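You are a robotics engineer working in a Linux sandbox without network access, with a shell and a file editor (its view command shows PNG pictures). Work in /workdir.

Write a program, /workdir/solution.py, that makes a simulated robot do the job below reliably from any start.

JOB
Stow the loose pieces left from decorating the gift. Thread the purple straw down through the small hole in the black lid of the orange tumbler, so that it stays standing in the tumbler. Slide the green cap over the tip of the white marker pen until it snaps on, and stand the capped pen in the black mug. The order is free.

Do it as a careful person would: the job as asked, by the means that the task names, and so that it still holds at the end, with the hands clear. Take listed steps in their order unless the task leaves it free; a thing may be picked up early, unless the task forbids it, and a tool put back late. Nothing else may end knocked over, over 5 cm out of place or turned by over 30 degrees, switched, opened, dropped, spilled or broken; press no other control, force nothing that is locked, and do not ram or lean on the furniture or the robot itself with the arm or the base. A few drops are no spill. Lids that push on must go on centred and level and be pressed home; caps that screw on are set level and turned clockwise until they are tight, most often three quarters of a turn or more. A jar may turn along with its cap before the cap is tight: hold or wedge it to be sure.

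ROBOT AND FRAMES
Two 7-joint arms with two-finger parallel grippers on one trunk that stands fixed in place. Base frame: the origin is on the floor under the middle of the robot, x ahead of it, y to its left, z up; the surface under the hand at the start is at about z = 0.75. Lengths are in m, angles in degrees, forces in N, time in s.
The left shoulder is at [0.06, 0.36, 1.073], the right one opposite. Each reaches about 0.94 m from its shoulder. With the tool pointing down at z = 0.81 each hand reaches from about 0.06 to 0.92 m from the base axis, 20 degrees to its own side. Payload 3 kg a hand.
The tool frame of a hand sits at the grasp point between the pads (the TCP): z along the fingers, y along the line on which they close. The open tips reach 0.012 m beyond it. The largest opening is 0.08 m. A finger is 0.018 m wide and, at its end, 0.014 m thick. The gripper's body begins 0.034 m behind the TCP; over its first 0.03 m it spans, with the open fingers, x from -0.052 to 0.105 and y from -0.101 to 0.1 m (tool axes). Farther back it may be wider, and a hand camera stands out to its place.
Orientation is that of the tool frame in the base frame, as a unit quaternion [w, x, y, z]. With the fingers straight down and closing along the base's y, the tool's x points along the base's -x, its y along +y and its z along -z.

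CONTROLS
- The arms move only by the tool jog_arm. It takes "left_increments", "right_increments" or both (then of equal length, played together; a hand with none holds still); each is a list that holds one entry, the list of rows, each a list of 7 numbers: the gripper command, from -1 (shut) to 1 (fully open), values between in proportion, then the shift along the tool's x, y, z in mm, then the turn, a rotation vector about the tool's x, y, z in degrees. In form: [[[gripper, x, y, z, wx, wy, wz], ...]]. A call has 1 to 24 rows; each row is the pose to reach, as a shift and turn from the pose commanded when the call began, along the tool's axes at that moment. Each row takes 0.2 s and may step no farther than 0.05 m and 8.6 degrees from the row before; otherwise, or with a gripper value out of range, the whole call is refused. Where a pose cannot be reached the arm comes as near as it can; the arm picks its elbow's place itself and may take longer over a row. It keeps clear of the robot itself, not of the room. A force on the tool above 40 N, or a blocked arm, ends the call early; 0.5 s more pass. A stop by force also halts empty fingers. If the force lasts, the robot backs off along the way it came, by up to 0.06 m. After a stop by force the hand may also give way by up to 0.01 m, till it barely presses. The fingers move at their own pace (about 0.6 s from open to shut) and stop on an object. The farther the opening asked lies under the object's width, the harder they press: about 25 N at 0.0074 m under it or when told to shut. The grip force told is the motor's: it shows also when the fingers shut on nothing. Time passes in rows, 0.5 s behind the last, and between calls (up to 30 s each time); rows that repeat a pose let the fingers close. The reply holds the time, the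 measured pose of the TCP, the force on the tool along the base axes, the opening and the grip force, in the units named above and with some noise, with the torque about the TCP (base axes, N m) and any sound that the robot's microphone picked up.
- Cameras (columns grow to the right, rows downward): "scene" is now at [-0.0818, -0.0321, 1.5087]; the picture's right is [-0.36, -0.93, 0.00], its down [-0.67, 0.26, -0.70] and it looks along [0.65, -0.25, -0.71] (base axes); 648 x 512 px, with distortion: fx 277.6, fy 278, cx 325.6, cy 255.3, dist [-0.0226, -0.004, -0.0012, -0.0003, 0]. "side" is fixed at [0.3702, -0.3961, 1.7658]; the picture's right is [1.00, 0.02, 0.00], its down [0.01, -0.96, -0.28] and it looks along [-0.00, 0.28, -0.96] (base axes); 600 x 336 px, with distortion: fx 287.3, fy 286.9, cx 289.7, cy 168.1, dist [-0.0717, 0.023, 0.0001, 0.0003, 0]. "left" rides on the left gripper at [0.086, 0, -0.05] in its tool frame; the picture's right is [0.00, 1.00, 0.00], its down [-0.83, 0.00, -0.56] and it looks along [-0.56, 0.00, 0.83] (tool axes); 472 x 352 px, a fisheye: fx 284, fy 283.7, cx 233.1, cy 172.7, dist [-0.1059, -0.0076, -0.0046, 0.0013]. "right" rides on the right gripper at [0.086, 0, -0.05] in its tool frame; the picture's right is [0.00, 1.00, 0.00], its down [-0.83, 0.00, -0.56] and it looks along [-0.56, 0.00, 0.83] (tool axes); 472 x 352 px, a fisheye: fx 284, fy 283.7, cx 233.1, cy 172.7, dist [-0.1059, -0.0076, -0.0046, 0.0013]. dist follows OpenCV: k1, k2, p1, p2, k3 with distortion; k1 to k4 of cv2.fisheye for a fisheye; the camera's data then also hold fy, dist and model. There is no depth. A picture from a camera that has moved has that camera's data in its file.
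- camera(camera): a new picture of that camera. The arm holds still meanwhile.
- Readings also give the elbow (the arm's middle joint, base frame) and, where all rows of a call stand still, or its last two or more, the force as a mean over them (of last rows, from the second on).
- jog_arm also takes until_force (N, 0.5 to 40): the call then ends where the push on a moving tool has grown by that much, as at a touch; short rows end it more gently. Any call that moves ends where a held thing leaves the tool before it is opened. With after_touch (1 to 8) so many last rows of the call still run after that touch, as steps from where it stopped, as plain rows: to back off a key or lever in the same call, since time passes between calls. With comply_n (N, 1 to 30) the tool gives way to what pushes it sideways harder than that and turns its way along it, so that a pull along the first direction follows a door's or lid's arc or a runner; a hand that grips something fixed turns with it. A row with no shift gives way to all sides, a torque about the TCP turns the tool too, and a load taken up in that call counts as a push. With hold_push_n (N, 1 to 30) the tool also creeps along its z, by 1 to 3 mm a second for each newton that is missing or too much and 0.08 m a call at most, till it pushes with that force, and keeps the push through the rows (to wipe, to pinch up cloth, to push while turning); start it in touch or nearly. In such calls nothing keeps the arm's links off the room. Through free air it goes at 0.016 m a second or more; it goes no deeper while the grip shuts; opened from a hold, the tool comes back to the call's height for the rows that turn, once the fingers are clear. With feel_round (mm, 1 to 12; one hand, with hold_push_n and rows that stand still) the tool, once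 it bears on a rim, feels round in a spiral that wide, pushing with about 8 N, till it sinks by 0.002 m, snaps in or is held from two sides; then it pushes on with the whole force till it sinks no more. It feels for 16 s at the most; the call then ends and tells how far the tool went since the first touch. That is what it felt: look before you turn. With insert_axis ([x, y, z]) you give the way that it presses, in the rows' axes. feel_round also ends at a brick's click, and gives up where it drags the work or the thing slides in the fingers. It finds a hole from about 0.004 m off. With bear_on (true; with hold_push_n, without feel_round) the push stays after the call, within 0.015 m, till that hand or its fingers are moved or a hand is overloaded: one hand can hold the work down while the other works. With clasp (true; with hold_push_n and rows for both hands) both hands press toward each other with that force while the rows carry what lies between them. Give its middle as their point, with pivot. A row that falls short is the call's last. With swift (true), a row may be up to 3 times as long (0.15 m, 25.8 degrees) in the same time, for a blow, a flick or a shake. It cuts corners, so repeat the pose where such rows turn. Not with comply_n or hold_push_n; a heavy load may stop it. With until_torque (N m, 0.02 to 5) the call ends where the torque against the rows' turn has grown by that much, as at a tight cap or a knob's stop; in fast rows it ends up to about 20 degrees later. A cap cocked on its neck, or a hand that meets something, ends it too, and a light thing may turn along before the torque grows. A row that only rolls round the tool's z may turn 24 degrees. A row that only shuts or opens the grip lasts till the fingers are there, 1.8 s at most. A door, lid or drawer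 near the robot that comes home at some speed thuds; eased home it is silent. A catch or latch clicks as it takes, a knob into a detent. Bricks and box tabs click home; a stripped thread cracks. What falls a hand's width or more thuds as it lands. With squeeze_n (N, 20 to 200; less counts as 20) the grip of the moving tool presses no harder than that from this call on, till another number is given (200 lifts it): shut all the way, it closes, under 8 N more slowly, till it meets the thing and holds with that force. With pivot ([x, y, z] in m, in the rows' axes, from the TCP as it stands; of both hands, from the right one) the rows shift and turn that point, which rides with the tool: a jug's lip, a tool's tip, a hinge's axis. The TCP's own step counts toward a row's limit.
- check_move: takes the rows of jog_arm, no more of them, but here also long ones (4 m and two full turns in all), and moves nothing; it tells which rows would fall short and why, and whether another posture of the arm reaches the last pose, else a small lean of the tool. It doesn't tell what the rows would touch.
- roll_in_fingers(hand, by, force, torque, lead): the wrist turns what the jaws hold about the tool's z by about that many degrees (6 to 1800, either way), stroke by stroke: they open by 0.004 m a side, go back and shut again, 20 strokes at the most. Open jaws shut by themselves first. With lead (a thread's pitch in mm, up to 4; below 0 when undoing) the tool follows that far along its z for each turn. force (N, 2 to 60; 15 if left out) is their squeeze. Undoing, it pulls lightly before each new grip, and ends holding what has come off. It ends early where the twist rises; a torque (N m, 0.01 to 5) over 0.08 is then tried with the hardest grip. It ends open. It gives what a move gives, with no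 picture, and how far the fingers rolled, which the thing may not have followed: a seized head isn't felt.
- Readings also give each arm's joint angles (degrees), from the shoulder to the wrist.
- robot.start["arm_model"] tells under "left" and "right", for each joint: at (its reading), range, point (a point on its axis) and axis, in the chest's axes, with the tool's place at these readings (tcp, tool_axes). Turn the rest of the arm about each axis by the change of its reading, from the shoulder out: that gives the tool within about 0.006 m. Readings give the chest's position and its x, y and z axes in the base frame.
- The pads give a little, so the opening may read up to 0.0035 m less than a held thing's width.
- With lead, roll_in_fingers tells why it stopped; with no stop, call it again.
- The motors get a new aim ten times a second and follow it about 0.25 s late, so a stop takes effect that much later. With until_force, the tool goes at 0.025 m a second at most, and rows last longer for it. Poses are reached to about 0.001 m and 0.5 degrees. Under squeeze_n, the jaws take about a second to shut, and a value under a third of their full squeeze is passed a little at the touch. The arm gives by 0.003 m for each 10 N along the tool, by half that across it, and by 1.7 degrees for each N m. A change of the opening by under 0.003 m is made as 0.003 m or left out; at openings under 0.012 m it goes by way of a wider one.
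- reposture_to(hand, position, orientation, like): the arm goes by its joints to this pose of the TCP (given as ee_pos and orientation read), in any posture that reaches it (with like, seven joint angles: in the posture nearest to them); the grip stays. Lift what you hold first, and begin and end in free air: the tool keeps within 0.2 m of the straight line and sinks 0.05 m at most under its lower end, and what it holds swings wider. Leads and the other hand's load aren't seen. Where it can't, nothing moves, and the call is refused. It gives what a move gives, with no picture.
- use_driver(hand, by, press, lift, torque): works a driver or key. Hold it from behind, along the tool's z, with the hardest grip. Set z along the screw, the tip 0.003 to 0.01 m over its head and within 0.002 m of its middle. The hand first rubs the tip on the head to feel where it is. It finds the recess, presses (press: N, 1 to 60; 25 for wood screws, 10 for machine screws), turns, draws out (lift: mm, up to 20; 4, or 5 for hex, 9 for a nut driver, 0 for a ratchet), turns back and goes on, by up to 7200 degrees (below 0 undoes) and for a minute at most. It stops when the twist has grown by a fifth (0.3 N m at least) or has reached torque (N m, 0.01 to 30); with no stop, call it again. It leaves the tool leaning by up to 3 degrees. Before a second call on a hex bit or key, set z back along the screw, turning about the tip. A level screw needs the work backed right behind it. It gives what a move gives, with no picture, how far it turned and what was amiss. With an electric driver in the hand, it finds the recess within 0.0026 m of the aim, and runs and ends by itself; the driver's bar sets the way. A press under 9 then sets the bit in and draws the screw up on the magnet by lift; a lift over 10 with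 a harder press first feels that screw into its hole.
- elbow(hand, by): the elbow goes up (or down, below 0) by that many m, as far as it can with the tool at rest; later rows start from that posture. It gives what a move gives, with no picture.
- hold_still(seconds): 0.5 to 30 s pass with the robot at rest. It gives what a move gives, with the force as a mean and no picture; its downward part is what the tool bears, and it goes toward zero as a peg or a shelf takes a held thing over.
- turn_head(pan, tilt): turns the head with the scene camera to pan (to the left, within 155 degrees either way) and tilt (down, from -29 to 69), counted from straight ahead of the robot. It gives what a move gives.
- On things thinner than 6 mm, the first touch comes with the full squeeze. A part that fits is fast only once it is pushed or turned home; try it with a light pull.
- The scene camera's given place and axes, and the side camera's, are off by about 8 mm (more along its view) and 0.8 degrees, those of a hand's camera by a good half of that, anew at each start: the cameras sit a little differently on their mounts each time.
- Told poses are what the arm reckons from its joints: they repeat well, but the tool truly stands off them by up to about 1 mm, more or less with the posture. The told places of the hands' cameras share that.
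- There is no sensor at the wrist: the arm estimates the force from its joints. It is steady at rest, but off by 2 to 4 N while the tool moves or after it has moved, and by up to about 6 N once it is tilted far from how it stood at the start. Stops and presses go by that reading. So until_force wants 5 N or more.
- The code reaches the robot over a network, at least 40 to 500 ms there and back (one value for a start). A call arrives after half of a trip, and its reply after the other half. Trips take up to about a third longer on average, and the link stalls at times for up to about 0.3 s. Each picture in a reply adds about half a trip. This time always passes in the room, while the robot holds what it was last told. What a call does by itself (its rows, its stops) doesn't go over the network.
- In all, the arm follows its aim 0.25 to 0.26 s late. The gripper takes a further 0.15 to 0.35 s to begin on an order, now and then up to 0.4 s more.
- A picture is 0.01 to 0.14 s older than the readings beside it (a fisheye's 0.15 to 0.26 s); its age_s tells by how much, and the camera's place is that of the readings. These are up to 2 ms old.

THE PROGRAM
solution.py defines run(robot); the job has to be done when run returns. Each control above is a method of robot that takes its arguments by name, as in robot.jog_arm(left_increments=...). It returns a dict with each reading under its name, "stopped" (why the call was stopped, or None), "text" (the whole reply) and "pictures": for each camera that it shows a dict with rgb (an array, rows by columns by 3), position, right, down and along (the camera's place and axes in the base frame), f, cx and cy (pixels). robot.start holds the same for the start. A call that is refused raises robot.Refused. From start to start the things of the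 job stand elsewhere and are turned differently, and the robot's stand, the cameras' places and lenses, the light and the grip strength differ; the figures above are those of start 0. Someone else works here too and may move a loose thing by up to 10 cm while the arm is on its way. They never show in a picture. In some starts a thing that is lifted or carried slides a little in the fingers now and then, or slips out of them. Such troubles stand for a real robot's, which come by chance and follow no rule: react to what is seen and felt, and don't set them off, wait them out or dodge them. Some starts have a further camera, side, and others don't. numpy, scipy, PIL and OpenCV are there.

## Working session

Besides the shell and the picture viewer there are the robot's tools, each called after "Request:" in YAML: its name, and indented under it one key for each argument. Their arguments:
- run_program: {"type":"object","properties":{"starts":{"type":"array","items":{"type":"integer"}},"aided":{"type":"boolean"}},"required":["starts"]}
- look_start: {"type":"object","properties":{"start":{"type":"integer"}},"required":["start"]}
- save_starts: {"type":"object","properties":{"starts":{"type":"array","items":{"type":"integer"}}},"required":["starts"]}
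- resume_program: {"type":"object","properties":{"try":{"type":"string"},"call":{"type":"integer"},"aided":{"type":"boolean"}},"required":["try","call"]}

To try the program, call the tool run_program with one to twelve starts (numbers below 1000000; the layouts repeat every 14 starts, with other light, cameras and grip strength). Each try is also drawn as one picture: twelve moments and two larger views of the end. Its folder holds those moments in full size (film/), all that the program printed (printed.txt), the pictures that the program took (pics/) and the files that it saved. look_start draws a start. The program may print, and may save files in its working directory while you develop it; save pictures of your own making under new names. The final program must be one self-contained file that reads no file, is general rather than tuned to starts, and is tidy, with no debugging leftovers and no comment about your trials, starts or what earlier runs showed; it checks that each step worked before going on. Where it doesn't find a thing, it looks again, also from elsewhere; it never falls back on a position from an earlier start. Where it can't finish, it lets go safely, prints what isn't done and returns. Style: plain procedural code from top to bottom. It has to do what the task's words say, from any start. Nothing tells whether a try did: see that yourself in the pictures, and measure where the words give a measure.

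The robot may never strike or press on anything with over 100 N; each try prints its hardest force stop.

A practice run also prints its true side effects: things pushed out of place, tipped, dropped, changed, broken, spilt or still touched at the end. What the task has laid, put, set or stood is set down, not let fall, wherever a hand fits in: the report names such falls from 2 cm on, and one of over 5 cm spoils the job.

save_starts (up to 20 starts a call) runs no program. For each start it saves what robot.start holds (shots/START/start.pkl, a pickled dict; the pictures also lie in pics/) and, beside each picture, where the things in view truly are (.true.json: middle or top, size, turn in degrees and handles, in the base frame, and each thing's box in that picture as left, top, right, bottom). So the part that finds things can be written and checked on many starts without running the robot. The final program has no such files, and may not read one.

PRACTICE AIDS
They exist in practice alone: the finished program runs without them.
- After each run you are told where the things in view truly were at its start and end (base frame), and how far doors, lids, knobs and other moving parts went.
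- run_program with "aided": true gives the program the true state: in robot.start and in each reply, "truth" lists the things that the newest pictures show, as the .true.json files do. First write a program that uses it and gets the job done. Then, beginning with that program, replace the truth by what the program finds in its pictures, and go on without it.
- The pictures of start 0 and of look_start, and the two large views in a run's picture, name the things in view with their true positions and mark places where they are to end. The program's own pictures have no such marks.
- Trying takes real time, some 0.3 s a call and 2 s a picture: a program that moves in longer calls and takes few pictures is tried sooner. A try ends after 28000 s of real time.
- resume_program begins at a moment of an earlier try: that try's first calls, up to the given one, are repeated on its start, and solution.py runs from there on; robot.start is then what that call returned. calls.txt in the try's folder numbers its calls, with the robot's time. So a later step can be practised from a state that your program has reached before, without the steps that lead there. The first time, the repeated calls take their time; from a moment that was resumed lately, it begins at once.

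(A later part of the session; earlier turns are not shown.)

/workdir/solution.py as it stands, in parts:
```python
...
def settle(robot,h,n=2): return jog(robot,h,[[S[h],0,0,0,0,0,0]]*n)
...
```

View /workdir/v/m.png

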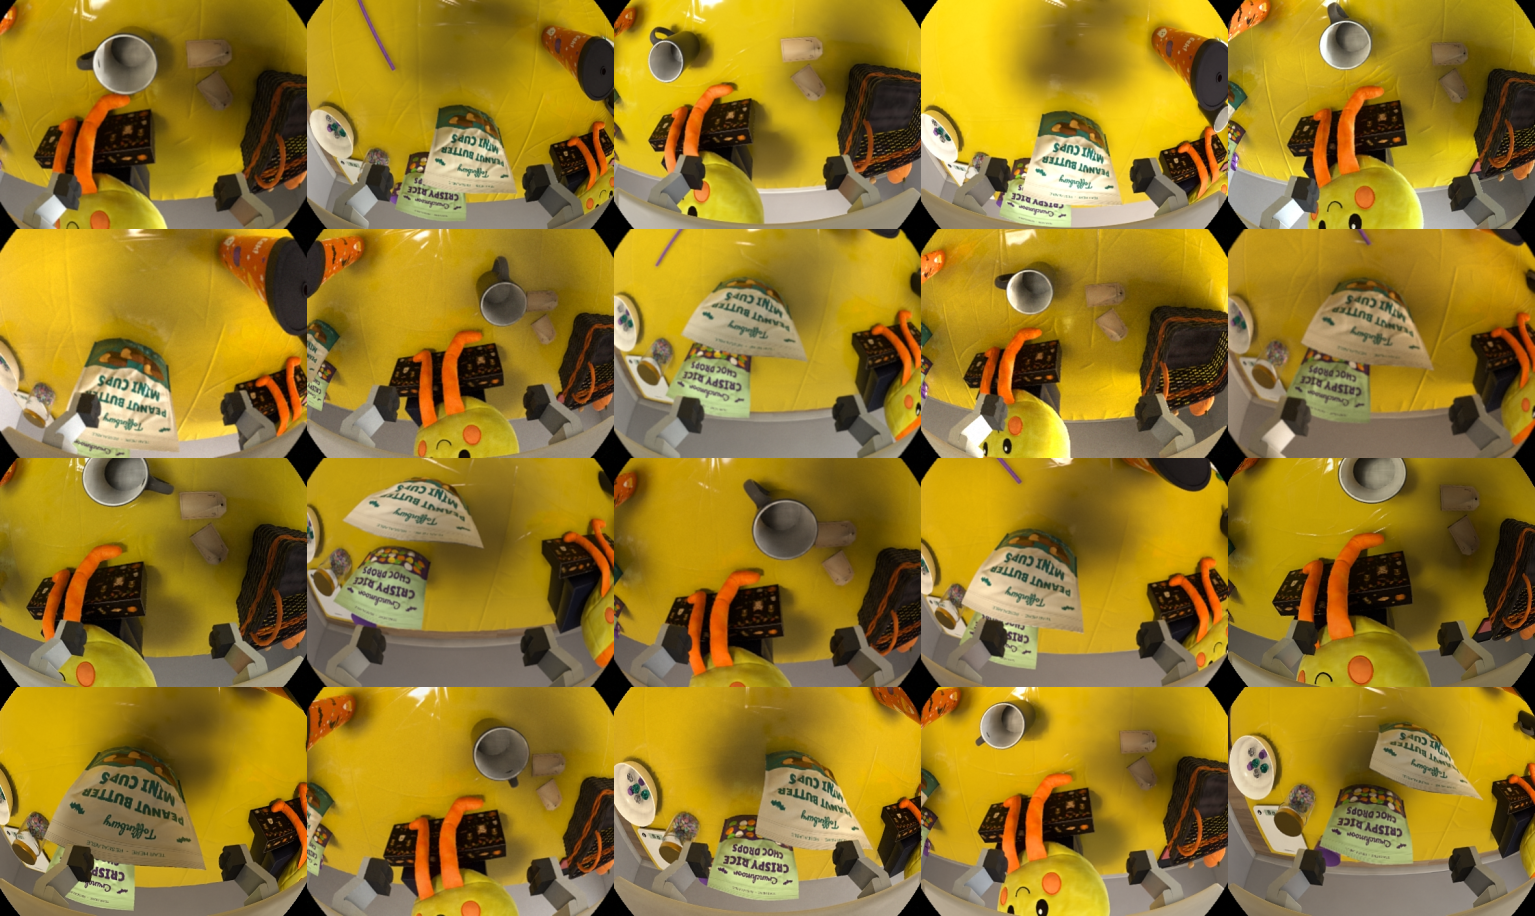

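```bash
mkdir -p /workdir/src && cd /workdir && cat > src/20_geometry.py <<'E'


# ---------------------------------------------------------------- geometry

def unit(vector):
    vector = np.asarray(vector, float)
    return vector / np.maximum(np.linalg.norm(vector, axis=-1, keepdims=True), 1e-12)


def heading(degrees):
    """The level unit vector that points this many degrees to the left of straight ahead."""
    angle = np.radians(degrees)
    return np.stack([np.cos(angle), np.sin(angle), np.zeros_like(angle)], axis=-1)


def bearing(vector):
    return float(np.degrees(np.arctan2(vector[1], vector[0])))


def angle_between(a, b):
    return float(np.degrees(np.arccos(np.clip(unit(a) @ unit(b), -1, 1))))


def across(vector, axis):
    """The part of the vector that is square to the axis."""
    return vector - (vector @ axis) * axis


def turn_matrix(rotation_vector):
    return Rotation.from_rotvec(rotation_vector).as_matrix()


def turn_onto(a, b):
    """The shortest rotation that takes direction a to direction b."""
    return turn_matrix(unit(np.cross(a, b)) * np.radians(angle_between(a, b)))


def frame_of(z, x):
    """Tool axes as columns, with the fingers along z and the camera's side toward x."""
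    z = unit(z)
    x = unit(across(np.asarray(x, float), z))
    return np.column_stack([x, np.cross(z, x), z])


def down_frame(yaw, pitch=0.0):
    """Fingers down, the camera's side toward yaw and raised by pitch."""
    lean = np.radians(pitch)
    return frame_of(heading(yaw) * np.sin(lean) - UP * np.cos(lean), heading(yaw))


def viewing_pose(target, eye):
    """The tool pose that puts the hand's camera at eye, aimed at target."""
    view = target - eye
    elevation = np.degrees(np.arctan2(-view[2], np.hypot(view[0], view[1])))
    frame = down_frame(bearing(-view), elevation - CAMERA_ELEVATION)
    return eye - frame @ CAMERA_PLACE, frame
E
cat > src/30_motion.py <<'E'


# ------------------------------------------------------------------ motion

def tool_pose(hand):
    reading = state["reading"]
    w, x, y, z = reading[hand + "_orientation"]
    return np.array(reading[hand + "_ee_pos"], float), Rotation.from_quat([x, y, z, w]).as_matrix()


def finger_gap(hand):
    return state["reading"][hand + "_finger_gap"]


def wrist_yaw(hand, position, frame, joint=None):
    """Splits a frame into a lean and a yaw, the yaw counted the way that the last joint can turn."""
    lean = turn_onto(-UP, frame[:, 2])
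    side = 1 if hand == "left" else -1
    arm = bearing(position - SHOULDER[hand])
    if joint is None:
        middle = 180 + side * (max(side * arm, -30) - 45)
    else:
        middle = 180 + arm + side * joint
    yaw = middle + (bearing(lean.T @ frame[:, 0]) - middle + 180) % 360 - 180
    return Rotation.from_matrix(lean).as_rotvec(), yaw


def path_between(hand, start, goal, step, joint=None):
    """Poses along the straight line from start to goal, close enough together for single rows."""
    lean_0, yaw_0 = wrist_yaw(hand, *start, joint)
    lean_1, yaw_1 = wrist_yaw(hand, *goal)
    turn = np.hypot(np.degrees(np.linalg.norm(lean_1 - lean_0)), yaw_1 - yaw_0)
    if turn > 180 and angle_between(start[1][:, 0], goal[1][:, 0]) < 25 and np.linalg.norm(lean_1 - lean_0) < 0.4:
        yaw_1 = yaw_0 + (yaw_1 - yaw_0 + 180) % 360 - 180
        turn = np.hypot(np.degrees(np.linalg.norm(lean_1 - lean_0)), yaw_1 - yaw_0)
    count = int(np.ceil(max(np.linalg.norm(goal[0] - start[0]) / step, turn / 7.5, 1)))
    return [(start[0] + share * (goal[0] - start[0]),
             turn_matrix(lean_0 + share * (lean_1 - lean_0)) @ down_frame(yaw_0 + share * (yaw_1 - yaw_0)))
            for share in np.arange(1, count + 1) / count]


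def rows_for(hand, poses):
    position, frame = state["aim"][hand]
    return [[float(value) for value in (state["grip"][hand], *(1000 * frame.T @ (p - position)),
                                        *Rotation.from_matrix(frame.T @ f).as_rotvec(degrees=True))]
            for p, f in poses]


def jog(robot, hand, poses, **options):
    """One call of jog_arm. Keeps track of the commanded pose and returns why the call stopped, if it did."""
    reply = robot.jog_arm(**{hand + "_increments": [rows_for(hand, poses)]}, **options)
    state["reading"] = reply
    reached = tool_pose(hand)
    slant = np.degrees(Rotation.from_matrix(reached[1].T @ poses[-1][1]).magnitude())
    on_course = np.linalg.norm(reached[0] - poses[-1][0]) < 0.003 and slant < 1.5
    state["aim"][hand] = poses[-1] if on_course and not reply["stopped"] else reached
    return reply["stopped"]


def last_joint(hand):
    return state["reading"][hand + "_joint angles"][6]


def glide(robot, hand, position, frame=None, step=0.04, **options):
    """Moves the TCP in a straight line and lets it settle. Returns why it stopped, if it did."""
    start = state["aim"][hand]
    goal = (np.asarray(position, float), start[1] if frame is None else frame)
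    poses = path_between(hand, start, goal, step, last_joint(hand)) + [goal]
    for first in range(0, len(poses), 24):
        stopped = jog(robot, hand, poses[first:first + 24], **options)
        if stopped:
            return stopped
    return None


def set_gap(robot, hand, gap):
    """Opens the fingers to this width; 0 shuts them on whatever lies between."""
    state["grip"][hand] = gap / 0.04 - 1
    jog(robot, hand, [state["aim"][hand]] * 3)
E
cat > src/10_head.py <<'E'
import cv2
import numpy as np
from scipy.ndimage import map_coordinates
from scipy.spatial.transform import Rotation

UP = np.array([0.0, 0.0, 1.0])
TABLE = 0.75
SHOULDER = {"left": np.array([0.06, 0.36, 1.073]), "right": np.array([0.06, -0.36, 1.073])}
CAMERA_PLACE = np.array([0.086, 0.0, -0.051])
CAMERA_ELEVATION = 55.7

state = {}
E
cat > src/dev.py <<'E'


# ---- dev only
import pickle as _pk, time as _t, builtins as _b
_log=open('log.txt','w')
def dprint(*a):
    _b.print(*a,file=_log,flush=True)
class _Proxy:
    def __init__(s,r):
        s.r=r; s.start=r.start; s.Refused=r.Refused; s.calls=[('start',{},r.start)]; s.n=0
    def __getattr__(s,name):
        f=getattr(s.r,name)
        def g(**kw):
            r=f(**kw)
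            s.calls.append((name,kw,r))
            if name!='check_move': s.n+=1
            if name=='jog_arm':
                h='left' if 'left_increments' in kw else 'right'
                extra={k:str(v)[:60] for k,v in r.items() if not k.startswith(('left_','right_','chest','head','text','pictures','truth','clock','stopped in')) and 'joints allow' not in k and v is not None}
                dprint(f"  #{s.n} {r['clock']}",h[0],len(kw[h+'_increments'][0]),r[h+'_ee_pos'],'F',r[h+'_wrist_force'],'gap',r[h+'_finger_gap'],np.round(r[h+'_joint angles']).astype(int),{k:v for k,v in kw.items() if 'incr' not in k} or '',extra or '')
            elif name=='camera':
                dprint(f'  #{s.n} camera',kw['camera'],'idx',len(s.calls)-1,[(t['name'][-4:],t['centre'],t['yaw'],t['tilt']) for t in r.get('truth',[]) if t['name'] in('marker pen','marker cap','straw')] or '')
            elif name=='check_move':
                dprint('  check',r['text'][:150])
            return r
        return g
_run=run
def run(robot):
    np.set_printoptions(precision=4,suppress=True,linewidth=200)
    globals()['print']=lambda *a:(dprint(*a),_b.print(*a))
    p=_Proxy(robot)
    try: _run(p)
    finally: _pk.dump(p.calls,open('calls.pkl','wb'))
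E
cat > src/collect.py <<'E'

def tr(r,n):
    return [t for t in r['truth'] if t['name']==n and 'centre' in t][0]
def snap(robot,c,name):
    r=robot.camera(camera=c); r['tag']=name
    for t in r['truth']:
        if 'centre' in t or t['name']=='mug': state['T'][t['name']+('' if 'centre' in t else '_top')]=t
    return r
def at(n): t=state['T'][n]; return np.array(t.get('centre',t.get('top')))
def hover(robot,h,t):
    glide(robot,h,*viewing_pose(t,np.array([min(t[0]-0.05,0.40),t[1],1.06])))
def run(robot):
    state.update(reading=robot.start,grip={'left':1.,'right':1.},aim={},T={})
    for h in('left','right'): state['aim'][h]=tool_pose(h)
    park={'left':(np.array([0.34,0.40,0.97]),down_frame(180,33)),'right':(np.array([0.34,-0.40,0.97]),down_frame(180,33))}
    for h in('left','right'):
        glide(robot,h,*park[h]); snap(robot,h,'cal0'+h); set_gap(robot,h,0.03); snap(robot,h,'cal1'+h); set_gap(robot,h,0.08)
    state['reading']=robot.turn_head(pan=0,tilt=56)
    snap(robot,'scene','scene')
    hover(robot,'left',at('mug_top')+[0,0,.08]); snap(robot,'left','hovermug')
    hover(robot,'left',at('marker cap')); snap(robot,'left','hovercap')
    c=at('marker cap')
    glide(robot,'left',[c[0],c[1],0.86],down_frame(110)); snap(robot,'left','precap2')
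    set_gap(robot,'left',0.04)
    glide(robot,'left',[c[0],c[1],0.84],down_frame(180)); snap(robot,'left','precap')
    c=at('marker cap')
    glide(robot,'left',[c[0],c[1],0.787],step=0.015); set_gap(robot,'left',0)
    glide(robot,'left',[c[0],c[1],0.95]); snap(robot,'left','heldcap')
    glide(robot,'left',[0.40,0.45,0.97])
    p=at('marker pen')
    hover(robot,'right',p); snap(robot,'right','hoverpen')
    p=at('marker pen'); g=p+[0,-0.021,0]
    set_gap(robot,'right',0.035)
    glide(robot,'right',[g[0],g[1],0.97],down_frame(90))
    glide(robot,'right',[g[0],g[1],0.85]); snap(robot,'right','prepen')
    p=at('marker pen'); g=p+[0,-0.021,0]
    glide(robot,'right',[g[0],g[1],0.77]); glide(robot,'right',[g[0],g[1],0.757],step=0.002,until_force=7)
    set_gap(robot,'right',0)
    glide(robot,'right',[g[0],g[1],0.87]); snap(robot,'right','heldpen')
    a=unit([0,1,1]); RP=frame_of([0,1,-1],a); RC=frame_of(-a,[-1,0,0])
    t=at('tumbler lid'); p=np.array([t[0]-0.02,t[1]+0.2,0.95])
    glide(robot,'right',p,RP)
    base=p+RP[:,2]*0.004
    glide(robot,'left',base+a*0.18,RC); glide(robot,'left',base+a*0.127,RC)
    snap(robot,'right','mate0r'); snap(robot,'left','mate0l')
    glide(robot,'left',base+a*0.112,RC,step=0.004,until_force=7)
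    snap(robot,'right','mate1r'); snap(robot,'left','mate1l')
    glide(robot,'left',base+a*0.085,RC,step=0.002,until_force=8)
    snap(robot,'right','mate2r'); snap(robot,'left','mate2l')
    glide(robot,'left',tool_pose('left')[0]-a*0.008,RC,step=0.001,until_force=22)
    snap(robot,'right','mate3r'); snap(robot,'left','mate3l')
    set_gap(robot,'right',0.04)
    glide(robot,'right',p-RP[:,2]*0.06)
    glide(robot,'right',*park['right'])
    m=at('mug_top')
    glide(robot,'left',[m[0]-0.08,m[1],1.0],down_frame(180)); snap(robot,'left','premug')
    m=at('mug_top')
    glide(robot,'left',[m[0],m[1],0.99]); snap(robot,'left','overmug')
    glide(robot,'left',[m[0],m[1],0.90]);glide(robot,'left',[m[0],m[1],0.87],step=0.003,until_force=7)
    set_gap(robot,'left',0.07)
    glide(robot,'left',[m[0],m[1],0.97]); snap(robot,'left','donemug')
    glide(robot,'left',*park['left'])
    c=at('straw'); hover(robot,'right',c); snap(robot,'right','hoverstraw')
    c=at('straw'); d=heading(state['T']['straw']['yaw'])
    def cost(d):
        g=c+d*.09; return 5*max(0,0.33-np.hypot(*(g-SHOULDER['right'])[:2]))+5*max(0,0.2-np.hypot(*(g-t)[:2]))+0.1*d[0]
    d=min(d,-d,key=cost); g=c+d*0.09; R=down_frame(bearing(d),-7)
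    set_gap(robot,'right',0.03)
    glide(robot,'right',[g[0],g[1],0.97],R); glide(robot,'right',[g[0],g[1],0.85]); snap(robot,'right','prestraw')
    c=at('straw'); g=c+d*0.09
    glide(robot,'right',[g[0],g[1],0.77]); glide(robot,'right',[g[0],g[1],0.757],step=0.002,until_force=7)
    off=tool_pose('right')[0][2]-0.754
    set_gap(robot,'right',0)
    glide(robot,'right',[g[0],g[1],0.87]); snap(robot,'right','heldstraw')
    hole=at('tumbler lid')+[0,0,0.007]
    RI=down_frame(90,83)
    glide(robot,'right',[0.45,hole[1]-0.28,1.05],down_frame(90,0))
    glide(robot,'right',[hole[0],hole[1]-0.15,1.16],RI)
    top=hole+UP*0.22-heading(90)*off
    glide(robot,'right',top)
    for az in (130,70):
        glide(robot,'left',*viewing_pose(hole+UP*.02,hole+UP*0.18+heading(az)*0.21)); snap(robot,'left',f'ins{az}')
    glide(robot,'right',top-UP*0.03,step=0.004,until_force=7); snap(robot,'left','ins2')
    glide(robot,'right',top-UP*0.2,step=0.005,until_force=7); snap(robot,'left','ins3')
    set_gap(robot,'right',0.03)
    glide(robot,'right',tool_pose('right')[0]+[0,-0.06,0.02]); snap(robot,'left','ins4')
    glide(robot,'right',*park['right']); snap(robot,'scene','end')
E
cat src/10_head.py src/20_geometry.py src/30_motion.py src/collect.py src/dev.py > solution.py
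```

```text
(no output)
```

Request:
run_program:
  starts: [3,4,5,7]
  aided: true

```text
start 3: the program ran to its end; ended at 156 s after 92 calls; force stops 0; side effects: none; picture: runs/007_start3/film.png
truly, at the start (base frame, m): straw middle [0.477, -0.378, 0.754], turned 135.0 degrees; straw hole top [0.45, -0.05, 0.754], turned -100.0 degrees; marker pen middle [0.399, 0.179, 0.758], turned 1.0 degrees; mug top [0.567, 0.256, 0.757], turned -179.0 degrees; pouch of peanut butter cups middle [0.655, -0.225, 0.847], turned -112.0 degrees; tumbler lid middle [0.45, -0.05, 0.92], turned -90.0 degrees; mug middle [0.549, 0.255, 0.797], turned -179.0 degrees; candy corn plush toy middle [0.753, 0.192, 0.894]; marker cap middle [0.417, 0.21, 0.773], turned -90.0 degrees; black bath bomb box middle [0.748, 0.152, 0.804], turned -79.0 degrees; pouch of crispy chocolates middle [0.8, -0.315, 0.845], turned -102.0 degrees; halloween tumbler middle [0.45, -0.05, 0.836], turned -90.0 degrees; wooden gift tag middle [0.59, 0.375, 0.752], turned -82.0 degrees; navy box lid middle [0.856, 0.166, 0.862], turned -78.0 degrees; bath bomb box flap middle [0.773, 0.028, 0.803], turned to 0.0 degrees (shut 0.0, open 150.0); wooden gift tag middle [0.67, 0.4, 0.752], turned -140.0 degrees
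truly, at the end (base frame, m): straw middle [0.45, -0.049, 0.869], turned 60.0 degrees; straw hole top [0.45, -0.05, 0.754], turned -100.0 degrees; marker pen middle [0.389, 0.251, 0.758], turned -101.0 degrees; tumbler lid middle [0.45, -0.05, 0.92], turned -90.0 degrees; halloween tumbler middle [0.45, -0.05, 0.836], turned -90.0 degrees; mug middle [0.549, 0.255, 0.797], turned -179.0 degrees; candy corn plush toy middle [0.753, 0.192, 0.894]; pouch of peanut butter cups middle [0.655, -0.225, 0.847], turned -112.0 degrees; black bath bomb box middle [0.748, 0.152, 0.804], turned -79.0 degrees; bath bomb box flap middle [0.773, 0.028, 0.803], turned to 0.0 degrees (shut 0.0, open 150.0); marker cap middle [0.338, 0.261, 0.759], turned -101.0 degrees; wrapped peanut butter cup middle [0.664, -0.596, 0.762], turned 70.0 degrees; navy box lid middle [0.856, 0.166, 0.862], turned -78.0 degrees
truly, parts that move: bath bomb box flap turns from 0 (shut) to 150 (open) degrees: 0 at the start, 0 to 0 on the way, 0 at the end

start 4: the program ran to its end; ended at 179 s after 94 calls; force stops 0; side effects: tumbler tipped; tumbler was pushed out of place; picture: runs/007_start4/film.png
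truly, at the start (base frame, m): straw middle [0.398, -0.238, 0.754], turned 29.0 degrees; straw hole top [0.4, 0.0, 0.754], turned -100.0 degrees; marker pen middle [0.349, 0.229, 0.758], turned 1.0 degrees; mug top [0.503, 0.285, 0.757], turned -105.0 degrees; pouch of peanut butter cups middle [0.605, -0.175, 0.847], turned -112.0 degrees; tumbler lid middle [0.4, 0.0, 0.92], turned -90.0 degrees; mug middle [0.498, 0.268, 0.797], turned -105.0 degrees; candy corn plush toy middle [0.703, 0.242, 0.894]; pouch of crispy chocolates middle [0.75, -0.265, 0.845], turned -102.0 degrees; halloween tumbler middle [0.4, 0.0, 0.836], turned -90.0 degrees; wooden gift tag middle [0.54, 0.425, 0.752], turned -82.0 degrees; marker cap middle [0.367, 0.26, 0.773], turned -90.0 degrees; wooden gift tag middle [0.62, 0.45, 0.752], turned -140.0 degrees; black bath bomb box middle [0.698, 0.202, 0.804], turned -79.0 degrees; navy box lid middle [0.806, 0.216, 0.862], turned -78.0 degrees; bath bomb box flap middle [0.723, 0.078, 0.803], turned to 0.0 degrees (shut 0.0, open 150.0)
truly, at the end (base frame, m): straw middle [0.398, -0.075, 0.787], turned -89.0 degrees; straw hole top [0.4, 0.035, 0.783], turned -66.0 degrees; marker pen middle [0.344, 0.207, 0.758], turned 8.0 degrees; halloween tumbler middle [0.405, 0.117, 0.791], turned -26.0 degrees; tumbler lid middle [0.409, 0.2, 0.799], turned -26.0 degrees; mug middle [0.498, 0.268, 0.797], turned -105.0 degrees; marker cap middle [0.505, 0.282, 0.766], turned -178.0 degrees; candy corn plush toy middle [0.73, 0.231, 0.955], turned -90.0 degrees; pouch of peanut butter cups middle [0.611, -0.178, 0.845]; candy bowl middle [0.63, -0.575, 0.781], turned -90.0 degrees; black bath bomb box middle [0.698, 0.202, 0.804], turned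 -79.0 degrees; bath bomb box flap middle [0.723, 0.078, 0.803], turned to 0.0 degrees (shut 0.0, open 150.0); candy jar lid middle [0.75, -0.45, 0.862], turned -90.0 degrees; navy box lid middle [0.806, 0.216, 0.862], turned -78.0 degrees; candy jar middle [0.75, -0.45, 0.807], turned -90.0 degrees
truly, parts that move: bath bomb box flap turns from 0 (shut) to 150 (open) degrees: 0 at the start, 0 to 0 on the way, 0 at the end

start 5: the program crashed; ended at 103 s after 74 calls; force stops 0; side effects: none; picture: runs/007_start5/film.png
truly, at the start (base frame, m): straw middle [0.354, -0.248, 0.754], turned -107.0 degrees; straw hole top [0.45, -0.05, 0.754], turned -100.0 degrees; marker pen middle [0.399, 0.179, 0.758], turned 1.0 degrees; mug top [0.535, 0.243, 0.757], turned 70.0 degrees; mug middle [0.541, 0.26, 0.797], turned 70.0 degrees; candy corn plush toy middle [0.753, 0.192, 0.894]; pouch of peanut butter cups middle [0.655, -0.225, 0.847], turned -112.0 degrees; wooden gift tag middle [0.59, 0.375, 0.752], turned -82.0 degrees; black bath bomb box middle [0.748, 0.152, 0.804], turned -79.0 degrees; wooden gift tag middle [0.67, 0.4, 0.752], turned -140.0 degrees; navy box lid middle [0.856, 0.166, 0.862], turned -78.0 degrees; tumbler lid middle [0.45, -0.05, 0.92], turned -90.0 degrees; pouch of crispy chocolates middle [0.8, -0.315, 0.845], turned -102.0 degrees; marker cap middle [0.417, 0.21, 0.773], turned -90.0 degrees; navy gift box middle [0.856, 0.166, 0.816], turned -78.0 degrees; bath bomb box flap middle [0.773, 0.028, 0.803], turned to 0.0 degrees (shut 0.0, open 150.0)
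truly, at the end (base frame, m): straw middle [0.354, -0.248, 0.754], turned -107.0 degrees; straw hole top [0.45, -0.05, 0.754], turned -100.0 degrees; marker pen middle [0.535, 0.222, 0.816], turned -65.0 degrees; mug top [0.535, 0.243, 0.757], turned 70.0 degrees; marker cap middle [0.535, 0.222, 0.868], turned -87.0 degrees; mug middle [0.541, 0.26, 0.797], turned 70.0 degrees; tumbler lid middle [0.45, -0.05, 0.92], turned -90.0 degrees; halloween tumbler middle [0.45, -0.05, 0.836], turned -90.0 degrees; wooden gift tag middle [0.59, 0.375, 0.752], turned -82.0 degrees; pouch of peanut butter cups middle [0.655, -0.225, 0.847], turned -112.0 degrees; wooden gift tag middle [0.67, 0.4, 0.752], turned -140.0 degrees
truly, parts that move: bath bomb box flap turns from 0 (shut) to 150 (open) degrees: 0 at the start, 0 to 0 on the way, 0 at the end
Traceback (most recent call last):
  File "solution.py", line 266, in run
    try: _run(p)
         ~~~~^^^
  File "solution.py", line 218, in run
    glide(robot,'right',[g[0],g[1],0.77]); glide(robot,'right',[g[0],g[1],0.757],step=0.002,until_force=7)
                                           ~~~~~^^^^^^^^^^^^^^^^^^^^^^^^^^^^^^^^^^^^^^^^^^^^^^^^^^^^^^^^^^
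  File "solution.py", line 138, in glide
    stopped = jog(robot, hand, poses[first:first + 24], **options)
  File "solution.py", line 119, in jog
    reply = robot.jog_arm(**{hand + "_increments": [rows_for(hand, poses)]}, **options)
  File "solution.py", line 248, in g
    r=f(**kw)
Refused: row 1 steps farther than a row can; nothing moved

start 7: the program ran to its end; ended at 129 s after 92 calls; force stops 0; side effects: marker was dropped, not set down; picture: runs/007_start7/film.png
truly, at the start (base frame, m): straw middle [0.329, -0.304, 0.754], turned 166.0 degrees; straw hole top [0.4, -0.05, 0.754], turned -100.0 degrees; marker pen middle [0.349, 0.179, 0.758], turned 1.0 degrees; mug top [0.503, 0.217, 0.757], turned 156.0 degrees; pouch of peanut butter cups middle [0.605, -0.225, 0.847], turned -112.0 degrees; candy corn plush toy middle [0.703, 0.192, 0.894]; mug middle [0.487, 0.224, 0.797], turned 156.0 degrees; tumbler lid middle [0.4, -0.05, 0.92], turned -90.0 degrees; black bath bomb box middle [0.698, 0.152, 0.804], turned -79.0 degrees; navy box lid middle [0.806, 0.166, 0.862], turned -78.0 degrees; halloween tumbler middle [0.4, -0.05, 0.836], turned -90.0 degrees; pouch of crispy chocolates middle [0.75, -0.315, 0.845], turned -102.0 degrees; wooden gift tag middle [0.54, 0.375, 0.752], turned -82.0 degrees; wooden gift tag middle [0.62, 0.4, 0.752], turned -140.0 degrees; navy gift box middle [0.806, 0.166, 0.816], turned -78.0 degrees; bath bomb box flap middle [0.723, 0.028, 0.803], turned to 0.0 degrees (shut 0.0, open 150.0)
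truly, at the end (base frame, m): straw middle [0.357, -0.343, 0.754], turned -96.0 degrees; straw hole top [0.4, -0.05, 0.754], turned -100.0 degrees; marker pen middle [0.293, 0.109, 0.758], turned -66.0 degrees; mug top [0.503, 0.217, 0.757], turned 156.0 degrees; tumbler lid middle [0.4, -0.05, 0.92], turned -90.0 degrees; halloween tumbler middle [0.4, -0.05, 0.836], turned -90.0 degrees; mug middle [0.487, 0.224, 0.797], turned 156.0 degrees; pouch of peanut butter cups middle [0.604, -0.225, 0.847], turned -112.0 degrees; marker cap middle [0.502, 0.217, 0.78], turned -90.0 degrees; candy corn plush toy middle [0.703, 0.192, 0.894]; black bath bomb box middle [0.698, 0.152, 0.804], turned -79.0 degrees; wrapped peanut butter cup middle [0.614, -0.596, 0.762], turned 70.0 degrees; bath bomb box flap middle [0.723, 0.028, 0.803], turned to 0.0 degrees (shut 0.0, open 150.0); wrapped peanut butter cup middle [0.598, -0.637, 0.762], turned 110.0 degrees; candy bowl middle [0.63, -0.625, 0.781], turned -90.0 degrees; wrapped peanut butter cup middle [0.652, -0.6, 0.762], turned 30.0 degrees
truly, parts that move: bath bomb box flap turns from 0 (shut) to 150 (open) degrees: 0 at the start, 0 to 0 on the way, 0 at the end
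```

```bash
cd /workdir; for s in 3 4 5 7; do echo "== $s"; grep -E "stopped|heard|mate" runs/007_start$s/log.txt | sed "s/'stopped': 'stopped in//; s/the force on the tool chan/F/; s/'stopped': \"stopped in//" | cut -c1-210; done; echo; tail -12 runs/007_start5/log.txt | cut -c1-150
```

```text
== 3
  #34 57.4 r 8 [0.3989, 0.1583, 0.7623] F [-0.8, -2.4, 2.3] gap 0.0351 [104  59 -51 105  62  49 111] {'until_force': 7} { row 7 (right hand): Fged'}
  #49 78.7 l 8 [0.4309, 0.2115, 1.0061] F [-0.7, 5.6, 8.7] gap 0.0172 [ 34 -23 -26 156  50  49 -27] {'until_force': 22} {'heard': 'snap'}
  #60 96.5 l 12 [0.5674, 0.2552, 0.8817] F [-0.3, 0.4, 1.6] gap 0.0172 [ 18  13  -6 134   2  34  10] {'until_force': 7} { row 9 (left hand): Fged '}
  #64 103.1 l 8 [0.3392, 0.4009, 0.9685] F [0.4, 0.0, 0.4] gap 0.0698 [  8 -17 -14 151  -6  79  -1]  {'heard': 'thud'}
  #72 115.8 r 8 [0.4146, -0.3146, 0.7634] F [-1.6, -1.0, 1.1] gap 0.03 [ 30  19 -16 162  10  -4  50] {'until_force': 7} { row 6 (right hand): Fged'}
  #86 146.5 r 11 [0.4491, -0.0586, 0.9578] F [3.2, -4.1, 5.9] gap 0.0062 [112 -77 -96 151  42  10  47] {'until_force': 7} { row 10 (right hand): Fge'}
== 4
  #34 59.9 r 8 [0.35, 0.2081, 0.7624] F [0.1, -0.5, 0.0] gap 0.0354 [117  73 -64  99  76  63 115] {'until_force': 7} { row 8 (right hand): Fged'}
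  #36 63.8 r 4 [0.3491, 0.2083, 0.87] F [-1.0, 0.2, 0.4] gap 0.0 [121  66 -73 102  68  70 116]  { row 4 (right hand): the held thing left the tool;', 'heard': 'thud'}
  #73 128.5 r 8 [0.4773, -0.1937, 0.7632] F [-1.1, -1.4, 1.3] gap 0.03 [ 144  -41 -130  136  -58   39 -147] {'until_force': 7} { row 7 (right hand): Fged'}
  #85 158.3 r 9 [0.4006, -0.0108, 1.1303] F [0.6, -1.4, 0.0] gap 0.0064 [112 -68 -66 152  66   4  55] {'until_force': 7} { row 7 (right hand): Fged'}
== 5
  #34 50.7 r 8 [0.399, 0.1585, 0.7625] F [0.4, 0.5, 0.6] gap 0.0345 [105  59 -51 105  62  50 111] {'until_force': 7} { row 7 (right hand): Fged'}
  #46 66.6 l 15 [0.4307, 0.2163, 1.0098] F [1.6, 1.7, -0.5] gap 0.0174 [ 28 -23 -21 156  50  51 -27] {'until_force': 8} { row 15 (left hand): Fged'}
  #49 69.8 l 9 [0.4314, 0.2131, 1.0065] F [2.1, 6.5, 5.7] gap 0.0174 [ 28 -22 -21 156  51  50 -28] {'until_force': 22} {'heard': 'snap'}
  #60 85.3 l 12 [0.5359, 0.2429, 0.8869] F [0.5, 0.4, 0.9] gap 0.0174 [ 12   8   2 139   0  32  15] {'until_force': 7} { row 8 (left hand): Fged '}
== 7
  #34 47.6 r 8 [0.3495, 0.1584, 0.7625] F [-1.4, -0.7, 0.9] gap 0.0354 [115  61 -56 110  69  52 111] {'until_force': 7} { row 7 (right hand): Fged'}
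  #46 60.1 l 15 [0.3807, 0.2277, 1.0222] F [-0.1, 1.5, 2.4] gap 0.0174 [ 20 -34 -16 164  46  54 -23] {'until_force': 8} { row 6 (left hand): Fged '}
  #52 64.6 r 3 [0.3804, 0.1491, 0.9482] F [-0.2, -1.5, -1.5] gap 0.0404 [120  28 -67 129 103  42  69]  {'heard': 'thud'}
  #72 96.1 r 8 [0.4155, -0.3274, 0.763] F [-3.5, -2.4, 1.8] gap 0.0301 [ 134  -24 -141  154  -46   20 -129] {'until_force': 7} { row 6 (right hand): Fged'}
  #84 120.4 r 9 [0.4002, -0.0577, 1.1312] F [-1.0, -3.8, -1.0] gap 0.0065 [ 133   52 -122  157  119  110   61] {'until_force': 7} { row 6 (right hand): Fged'}
  #86 121.5 r 24 [0.4003, -0.0578, 1.1311] F [-1.9, -2.9, -1.9] gap 0.0065 [ 133   52 -122  157  119  110   61] {'until_force': 7} { row 2 (right hand): Fged'}

  #62 88.8 l 4 [0.5341, 0.2432, 0.9696] F [-0.2, 0.0, -0.4] gap 0.0699 [ 12  -2   2 137   0  45  14]  
  #63 camera left idx 63 [('traw', [0.354, -0.248, 0.754], -107.0, 0), (' pen', [0.535, 0.222, 0.816], -65.0, 0), (' cap', [0.535, 0.222, 0.868], -87.
  #64 91.4 l 8 [0.3394, 0.4011, 0.9694] F [1.6, 0.4, -0.9] gap 0.0699 [  2 -17  -8 151  -5  79  -3]  
  #65 93.1 r 5 [0.361, -0.248, 0.9769] F [-0.9, 1.3, -0.1] gap 0.0397 [ 74 -32 -58 149 -16  73  34]  
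  #66 camera right idx 66 [('traw', [0.354, -0.248, 0.754], -107.0, 0), (' pen', [0.535, 0.222, 0.816], -65.0, 0), (' cap', [0.535, 0.222, 0.868], -87
  #67 95.1 r 3 [0.361, -0.2482, 0.9769] F [-0.9, 1.3, 0.2] gap 0.0296 [ 74 -32 -58 149 -16  73  34]  
  #68 98.2 r 12 [0.3278, -0.3338, 0.9687] F [-0.2, 1.3, -0.1] gap 0.0296 [ 50 -74 -59 172 -54  72 -31]  
  #69 99.1 r 4 [0.3275, -0.334, 0.9414] F [0.2, 0.5, 1.0] gap 0.0296 [ 50 -71 -65 174 -59  67 -31]  {'right hand out of reach, approached as far as th
  #70 camera right idx 70 [('traw', [0.354, -0.248, 0.754], -107.0, 0), (' pen', [0.535, 0.222, 0.816], -65.0, 0), (' cap', [0.535, 0.222, 0.868], -87
  #71 100.2 r 6 [0.3276, -0.334, 0.9414] F [0.0, 0.0, 1.0] gap 0.0296 [ 50 -71 -65 174 -59  67 -31]  {'right hand out of reach, approached as far as t
  #72 101.6 r 24 [0.3277, -0.3339, 0.9402] F [0.1, 0.2, 1.3] gap 0.0296 [ 50 -71 -65 174 -59  67 -31] {'until_force': 7} {'right hand out of reach, ap
  #73 102.4 r 24 [0.3277, -0.3339, 0.9403] F [0.1, 0.2, 1.2] gap 0.0296 [ 50 -71 -65 174 -59  67 -31] {'until_force': 7} {'right hand out of reach, ap
```

```bash
cd /workdir; cat > mont.py <<'E'
import sys,pickle,cv2,numpy as np
# usage: mont.py cols scale run:tag|idx,...  
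cols=int(sys.argv[1]); sc=float(sys.argv[2]); ims=[]
for a in sys.argv[3:]:
    d,names=a.split(':'); 
    for n in names.split(','):
        if n.startswith('f') and n[1:].isdigit():
            import glob; im=cv2.imread(sorted(glob.glob(f'runs/{d}/film/*'))[int(n[1:])])
        elif n.startswith('p') and n[1:].isdigit():
            import glob; im=cv2.imread(glob.glob(f'runs/{d}/pics/{int(n[1:]):03d}_*.png')[0])
        else:
            C=pickle.load(open(f'runs/{d}/calls.pkl','rb'))
            r=C[int(n)][2] if n.isdigit() else [c[2] for c in C if c[2].get('tag')==n][0]
            im=list(r['pictures'].values())[0]['rgb'][:,:,::-1]
        im=cv2.resize(im,(int(472*sc),int(352*sc)),interpolation=cv2.INTER_CUBIC).copy()
        cv2.putText(im,d[-4:]+' '+n,(5,15),0,0.5,(255,255,255),1); ims.append(im)
while len(ims)%cols: ims.append(np.zeros_like(ims[0]))
cv2.imwrite('v/m.png',np.vstack([np.hstack(ims[i:i+cols]) for i in range(0,len(ims),cols)]))
E
python3 mont.py 4 0.85 007_start3:premug,overmug,donemug,ins130 007_start5:donemug,cal0left,cal1right,scene 007_start4:f8,f9,f10,ins70; sed -n 56,66p runs/007_start3/log.txt | cut -c1-220; sed -n 76,94p runs/007_start4/log.txt | cut -c1-130
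```

```text
  #57 91.6 l 4 [0.5666, 0.255, 0.9901] F [-0.3, 0.3, -1.3] gap 0.0172 [ 18   1  -7 130   0  49  12]  
  #58 camera left idx 58 [('traw', [0.477, -0.378, 0.754], 135.0, 0), (' pen', [0.566, 0.257, 0.925], -59.0, 1), (' cap', [0.566, 0.256, 0.977], -90.0, 1)]
  #59 93.8 l 4 [0.5667, 0.2552, 0.9003] F [-1.7, 0.4, -0.2] gap 0.0172 [ 18  10  -6 134   2  36  11]  
  #60 96.5 l 12 [0.5674, 0.2552, 0.8817] F [-0.3, 0.4, 1.6] gap 0.0172 [ 18  13  -6 134   2  34  10] {'until_force': 7} {'stopped': 'stopped in row 9 (left hand): the force on the tool changed '}
  #61 98.5 l 3 [0.5674, 0.2552, 0.8816] F [-0.3, 0.3, 0.6] gap 0.0698 [ 18  13  -6 134   2  34  10]  
  #62 100.2 l 4 [0.5657, 0.2563, 0.9696] F [0.2, 1.6, 0.0] gap 0.0698 [ 18   2  -6 132   0  46  12]  
  #63 camera left idx 63 [('traw', [0.477, -0.378, 0.754], 135.0, 0), (' pen', [0.566, 0.235, 0.904], -59.0, 4), (' cap', [0.566, 0.232, 0.956], -90.0, 4)]
  #64 103.1 l 8 [0.3392, 0.4009, 0.9685] F [0.4, 0.0, 0.4] gap 0.0698 [  8 -17 -14 151  -6  79  -1]  {'heard': 'thud'}
  #65 105.1 r 5 [0.4635, -0.378, 0.9841] F [0.1, -0.3, 0.3] gap 0.0402 [ 77 -27 -76 136 -24  75  19]  
  #66 camera right idx 66 [('traw', [0.477, -0.378, 0.754], 135.0, 0), (' pen', [0.389, 0.251, 0.758], -101.0, 90), (' cap', [0.338, 0.261, 0.759], -101.0, 90)]
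  #67 107.4 r 3 [0.4644, -0.3783, 0.9841] F [-0.1, 0.0, 0.3] gap 0.03 [ 77 -27 -76 136 -24  75  19]  
  #77 138.7 r 24 [0.4607, -0.2466, 0.9785] F [-1.2, 0.0, -0.3] gap 0.0064 [ 62 -19 -47 147 -19  51   1]  
  #78 143.1 r 17 [0.4505, -0.2815, 1.05] F [-1.3, 0.1, -0.7] gap 0.0064 [ 37 -27 -24 147 -12  59 111]  
  #79 146.6 r 13 [0.4004, -0.1513, 1.1598] F [1.2, -0.7, -1.2] gap 0.0064 [ 72 -65 -57 161  47  35  75]  
  #80 148.6 r 5 [0.4006, -0.0101, 1.1474] F [0.1, -1.9, -0.5] gap 0.0064 [111 -66 -63 152  65   5  58]  
  #81 151.7 l 11 [0.3271, 0.0851, 1.0847] F [0.1, 1.3, 0.5] gap 0.07 [ 24 -42  21 158  23  46 -21]  
  #82 camera left idx 82 [('traw', [0.401, 0.014, 1.058], -90.0, 99), (' pen', [0.344, 0.207, 0.758], 8.0, 90), (' cap', [0.505, 0
  #83 155.3 l 10 [0.4383, 0.1046, 1.0843] F [-1.4, 1.0, 0.5] gap 0.07 [ 33 -18  -4 137  19  59 -91]  
  #84 camera left idx 84 [('traw', [0.401, 0.014, 1.057], -90.0, 99), (' pen', [0.344, 0.207, 0.758], 8.0, 90), (' cap', [0.505, 0
  #85 158.3 r 9 [0.4006, -0.0108, 1.1303] F [0.6, -1.4, 0.0] gap 0.0064 [112 -68 -66 152  66   4  55] {'until_force': 7} {'stopped
  #86 camera left idx 86 [('traw', [0.401, 0.017, 1.041], -90.0, 100), (' pen', [0.344, 0.207, 0.758], 8.0, 90), (' cap', [0.505, 
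  #87 164.7 r 24 [0.3999, -0.0094, 1.0112] F [0.6, -0.6, -0.3] gap 0.0065 [119 -84 -84 154  62  -5  36] {'until_force': 7} 
  #88 168.4 r 14 [0.3996, -0.0094, 0.9473] F [1.7, -1.5, 0.2] gap 0.0066 [120 -90 -94 152  58  -5  29] {'until_force': 7} 
  #89 camera left idx 89 [('traw', [0.4, 0.083, 0.903], -90.0, 148), (' pen', [0.344, 0.207, 0.758], 8.0, 90), (' cap', [0.505, 0.
  #90 171.0 r 3 [0.3996, -0.0094, 0.9474] F [1.6, -1.1, -0.5] gap 0.0296 [120 -90 -94 152  58  -5  29]  
  #91 172.5 r 3 [0.3987, -0.0695, 0.9676] F [1.9, -1.5, -1.4] gap 0.0296 [107 -75 -92 158  58  10  36]  
  #92 camera left idx 92 [('traw', [0.398, -0.075, 0.787], -89.0, 163), (' pen', [0.344, 0.207, 0.758], 8.0, 90), (' cap', [0.505,
  #93 177.8 r 18 [0.3393, -0.4006, 0.9712] F [-0.5, 1.1, 0.6] gap 0.0296 [ 54 -32 -59 150 -23  85  17]  
  #94 camera scene idx 94 [('traw', [0.398, -0.075, 0.787], -89.0, 163), (' pen', [0.344, 0.207, 0.758], 8.0, 90), (' cap', [0.505
```

View /workdir/v/m.png

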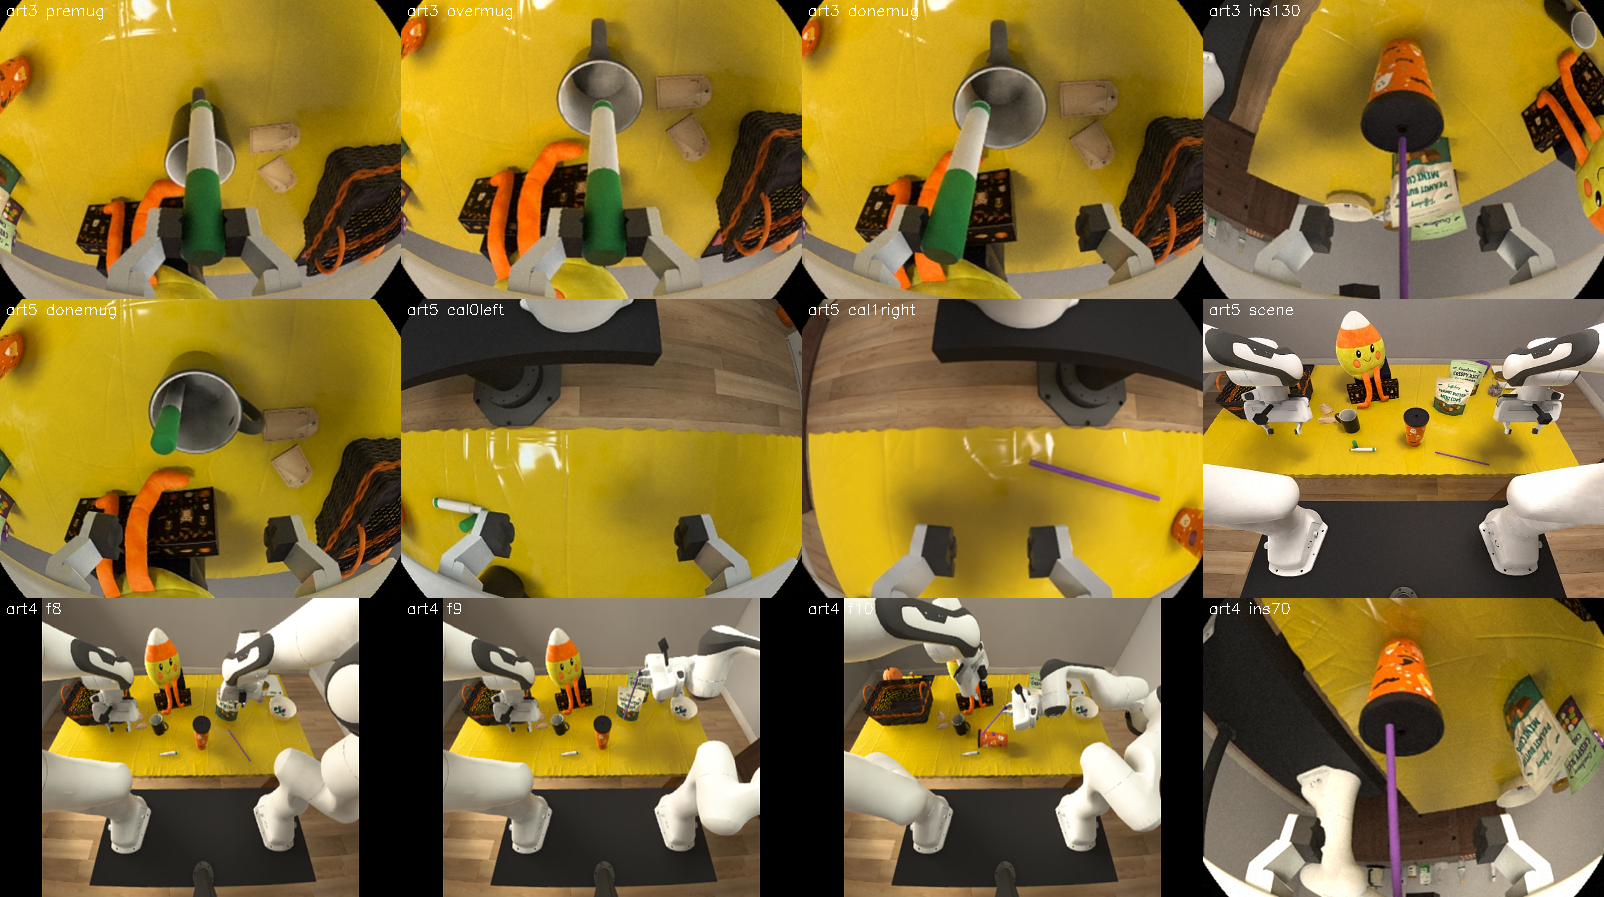

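```bash
cd /workdir; cat > t2.py <<'E'
import pickle,numpy as np,cv2,json
np.set_printoptions(precision=2,suppress=True,linewidth=200)
def stats(rgb):
    im=rgb.astype(float); r,g,b=im[...,0],im[...,1],im[...,2]; m=im.max(2)+10
    y=(np.minimum(r,g)-b)/m>0.4
    t=np.median(im[y],axis=0)
    im2=cv2.GaussianBlur(im,(0,0),0.7); r,g,b=im2[...,0],im2[...,1],im2[...,2]; m=im2.max(2)+10
    return t,im2,(g-r)/m,(np.minimum(r,b)-g)/m, np.percentile(((np.minimum(r,g)-b)/m)[y],[5,50,95])
for s in range(20):
    st=pickle.load(open(f'shots/{s}/start.pkl','rb'))
    T=json.load(open(f'shots/{s}/pics/000_scene.true.json'))['things']
    t,im,gr,pu,yy=stats(st['pictures']['scene']['rgb'])
    out=[s,t,yy]
    for n,sc in(('marker cap',gr),('straw',pu),('marker pen',im[...,2]),('tumbler lid',-im[...,0])):
        b=[x for x in T if x['name']==n and 'box' in x]
        if b:
            l,tp,r,bt=b[0]['box']; w=sc[tp:bt+1,l:r+1]; k=np.argsort(-w.ravel())[:(15 if n!='tumbler lid' else 600)]
            out.append(im[tp:bt+1,l:r+1].reshape(-1,3)[k].mean(0).astype(int))
    print(*out,'| L',stats(st['pictures']['left']['rgb'])[0],'R',stats(st['pictures']['right']['rgb'])[0])
E
python3 t2.py
```

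```text
0 [194. 151.   7.] [0.47 0.68 0.74] [ 57 129  45] [134  83  67] [242 221 185] [39 31 27] | L [160. 128.  10.] R [178. 144.  13.]
1 [236. 203.  40.] [0.47 0.66 0.77] [ 76 172  77] [139  91 108] [253 253 249] [53 43 42] | L [201. 169.  19.] R [235. 196.  23.]
2 [206. 166.  23.] [0.45 0.65 0.76] [ 58 142  58] [109  68  78] [251 243 217] [40 34 31] | L [180. 150.  24.] R [205. 161.  27.]
3 [222. 181.  28.] [0.46 0.65 0.77] [ 65 139  53] [138  93  73] [254 252 225] [49 42 39] | L [174. 138.  23.] R [195. 161.  28.]
4 [183. 150.  16.] [0.44 0.68 0.77] [ 57 129  46] [105  68  69] [226 217 186] [39 33 30] | L [181. 142.  17.] R [166. 126.  19.]
5 [190. 152.  16.] [0.45 0.68 0.75] [ 52 126  51] [97 60 73] [244 229 209] [39 33 32] | L [153. 126.  18.] R [164. 132.  18.]
6 [185. 144.   7.] [0.47 0.69 0.74] [ 51 114  41] [108  65  69] [232 215 178] [30 24 19] | L [163. 128.   9.] R [199. 156.  12.]
7 [183. 152.   5.] [0.46 0.74 0.8 ] [80 51 66] [235 235 209] [38 33 30] | L [145. 115.   8.] R [191. 153.   6.]
8 [177. 145.  15.] [0.47 0.68 0.77] [ 49 112  43] [89 56 63] [218 212 186] [39 33 31] | L [188. 148.  17.] R [201. 159.  19.]
9 [248. 195.  17.] [0.46 0.69 0.79] [ 77 165  61] [119  73  75] [254 254 242] [57 46 42] | L [198. 156.  15.] R [193. 153.  12.]
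10 [196. 160.  12.] [0.47 0.71 0.79] [ 53 115  44] [120  77  82] [235 227 200] [39 34 31] | L [187. 147.  14.] R [165. 134.  10.]
11 [188. 149.   8.] [0.46 0.7  0.76] [ 53 130  53] [129  82  91] [243 230 208] [36 30 28] | L [183. 144.  14.] R [174. 142.   8.]
12 [200. 164.  18.] [0.5  0.69 0.78] [45 99 35] [102  66  62] [232 225 193] [43 37 33] | L [173. 133.  11.] R [170. 143.  17.]
13 [172. 141.  11.] [0.47 0.7  0.77] [ 49 114  43] [85 54 56] [215 210 191] [36 31 29] | L [182. 148.  14.] R [179. 152.  14.]
14 [207. 163.  19.] [0.46 0.65 0.74] [ 65 132  49] [147  95  91] [247 233 202] [46 37 34] | L [181. 141.  19.] R [174. 132.  17.]
15 [186. 150.  22.] [0.46 0.64 0.75] [ 54 125  51] [95 60 65] [229 219 193] [37 31 28] | L [166. 132.  23.] R [169. 138.  19.]
16 [187. 155.  13.] [0.47 0.71 0.78] [ 56 127  49] [96 61 65] [233 230 202] [39 34 30] | L [173. 142.  15.] R [196. 152.  15.]
17 [203. 160.  18.] [0.47 0.66 0.74] [ 59 129  49] [128  80  70] [241 230 204] [44 36 32] | L [184. 141.  14.] R [166. 136.  14.]
18 [189. 151.  13.] [0.46 0.69 0.75] [ 59 125  45] [110  71  69] [234 221 187] [35 29 25] | L [153. 117.  13.] R [200. 160.  18.]
19 [207. 167.   8.] [0.48 0.72 0.77] [ 61 135  51] [117  77  71] [246 236 215] [44 36 34] | L [193. 151.  10.] R [161. 134.   8.]
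```

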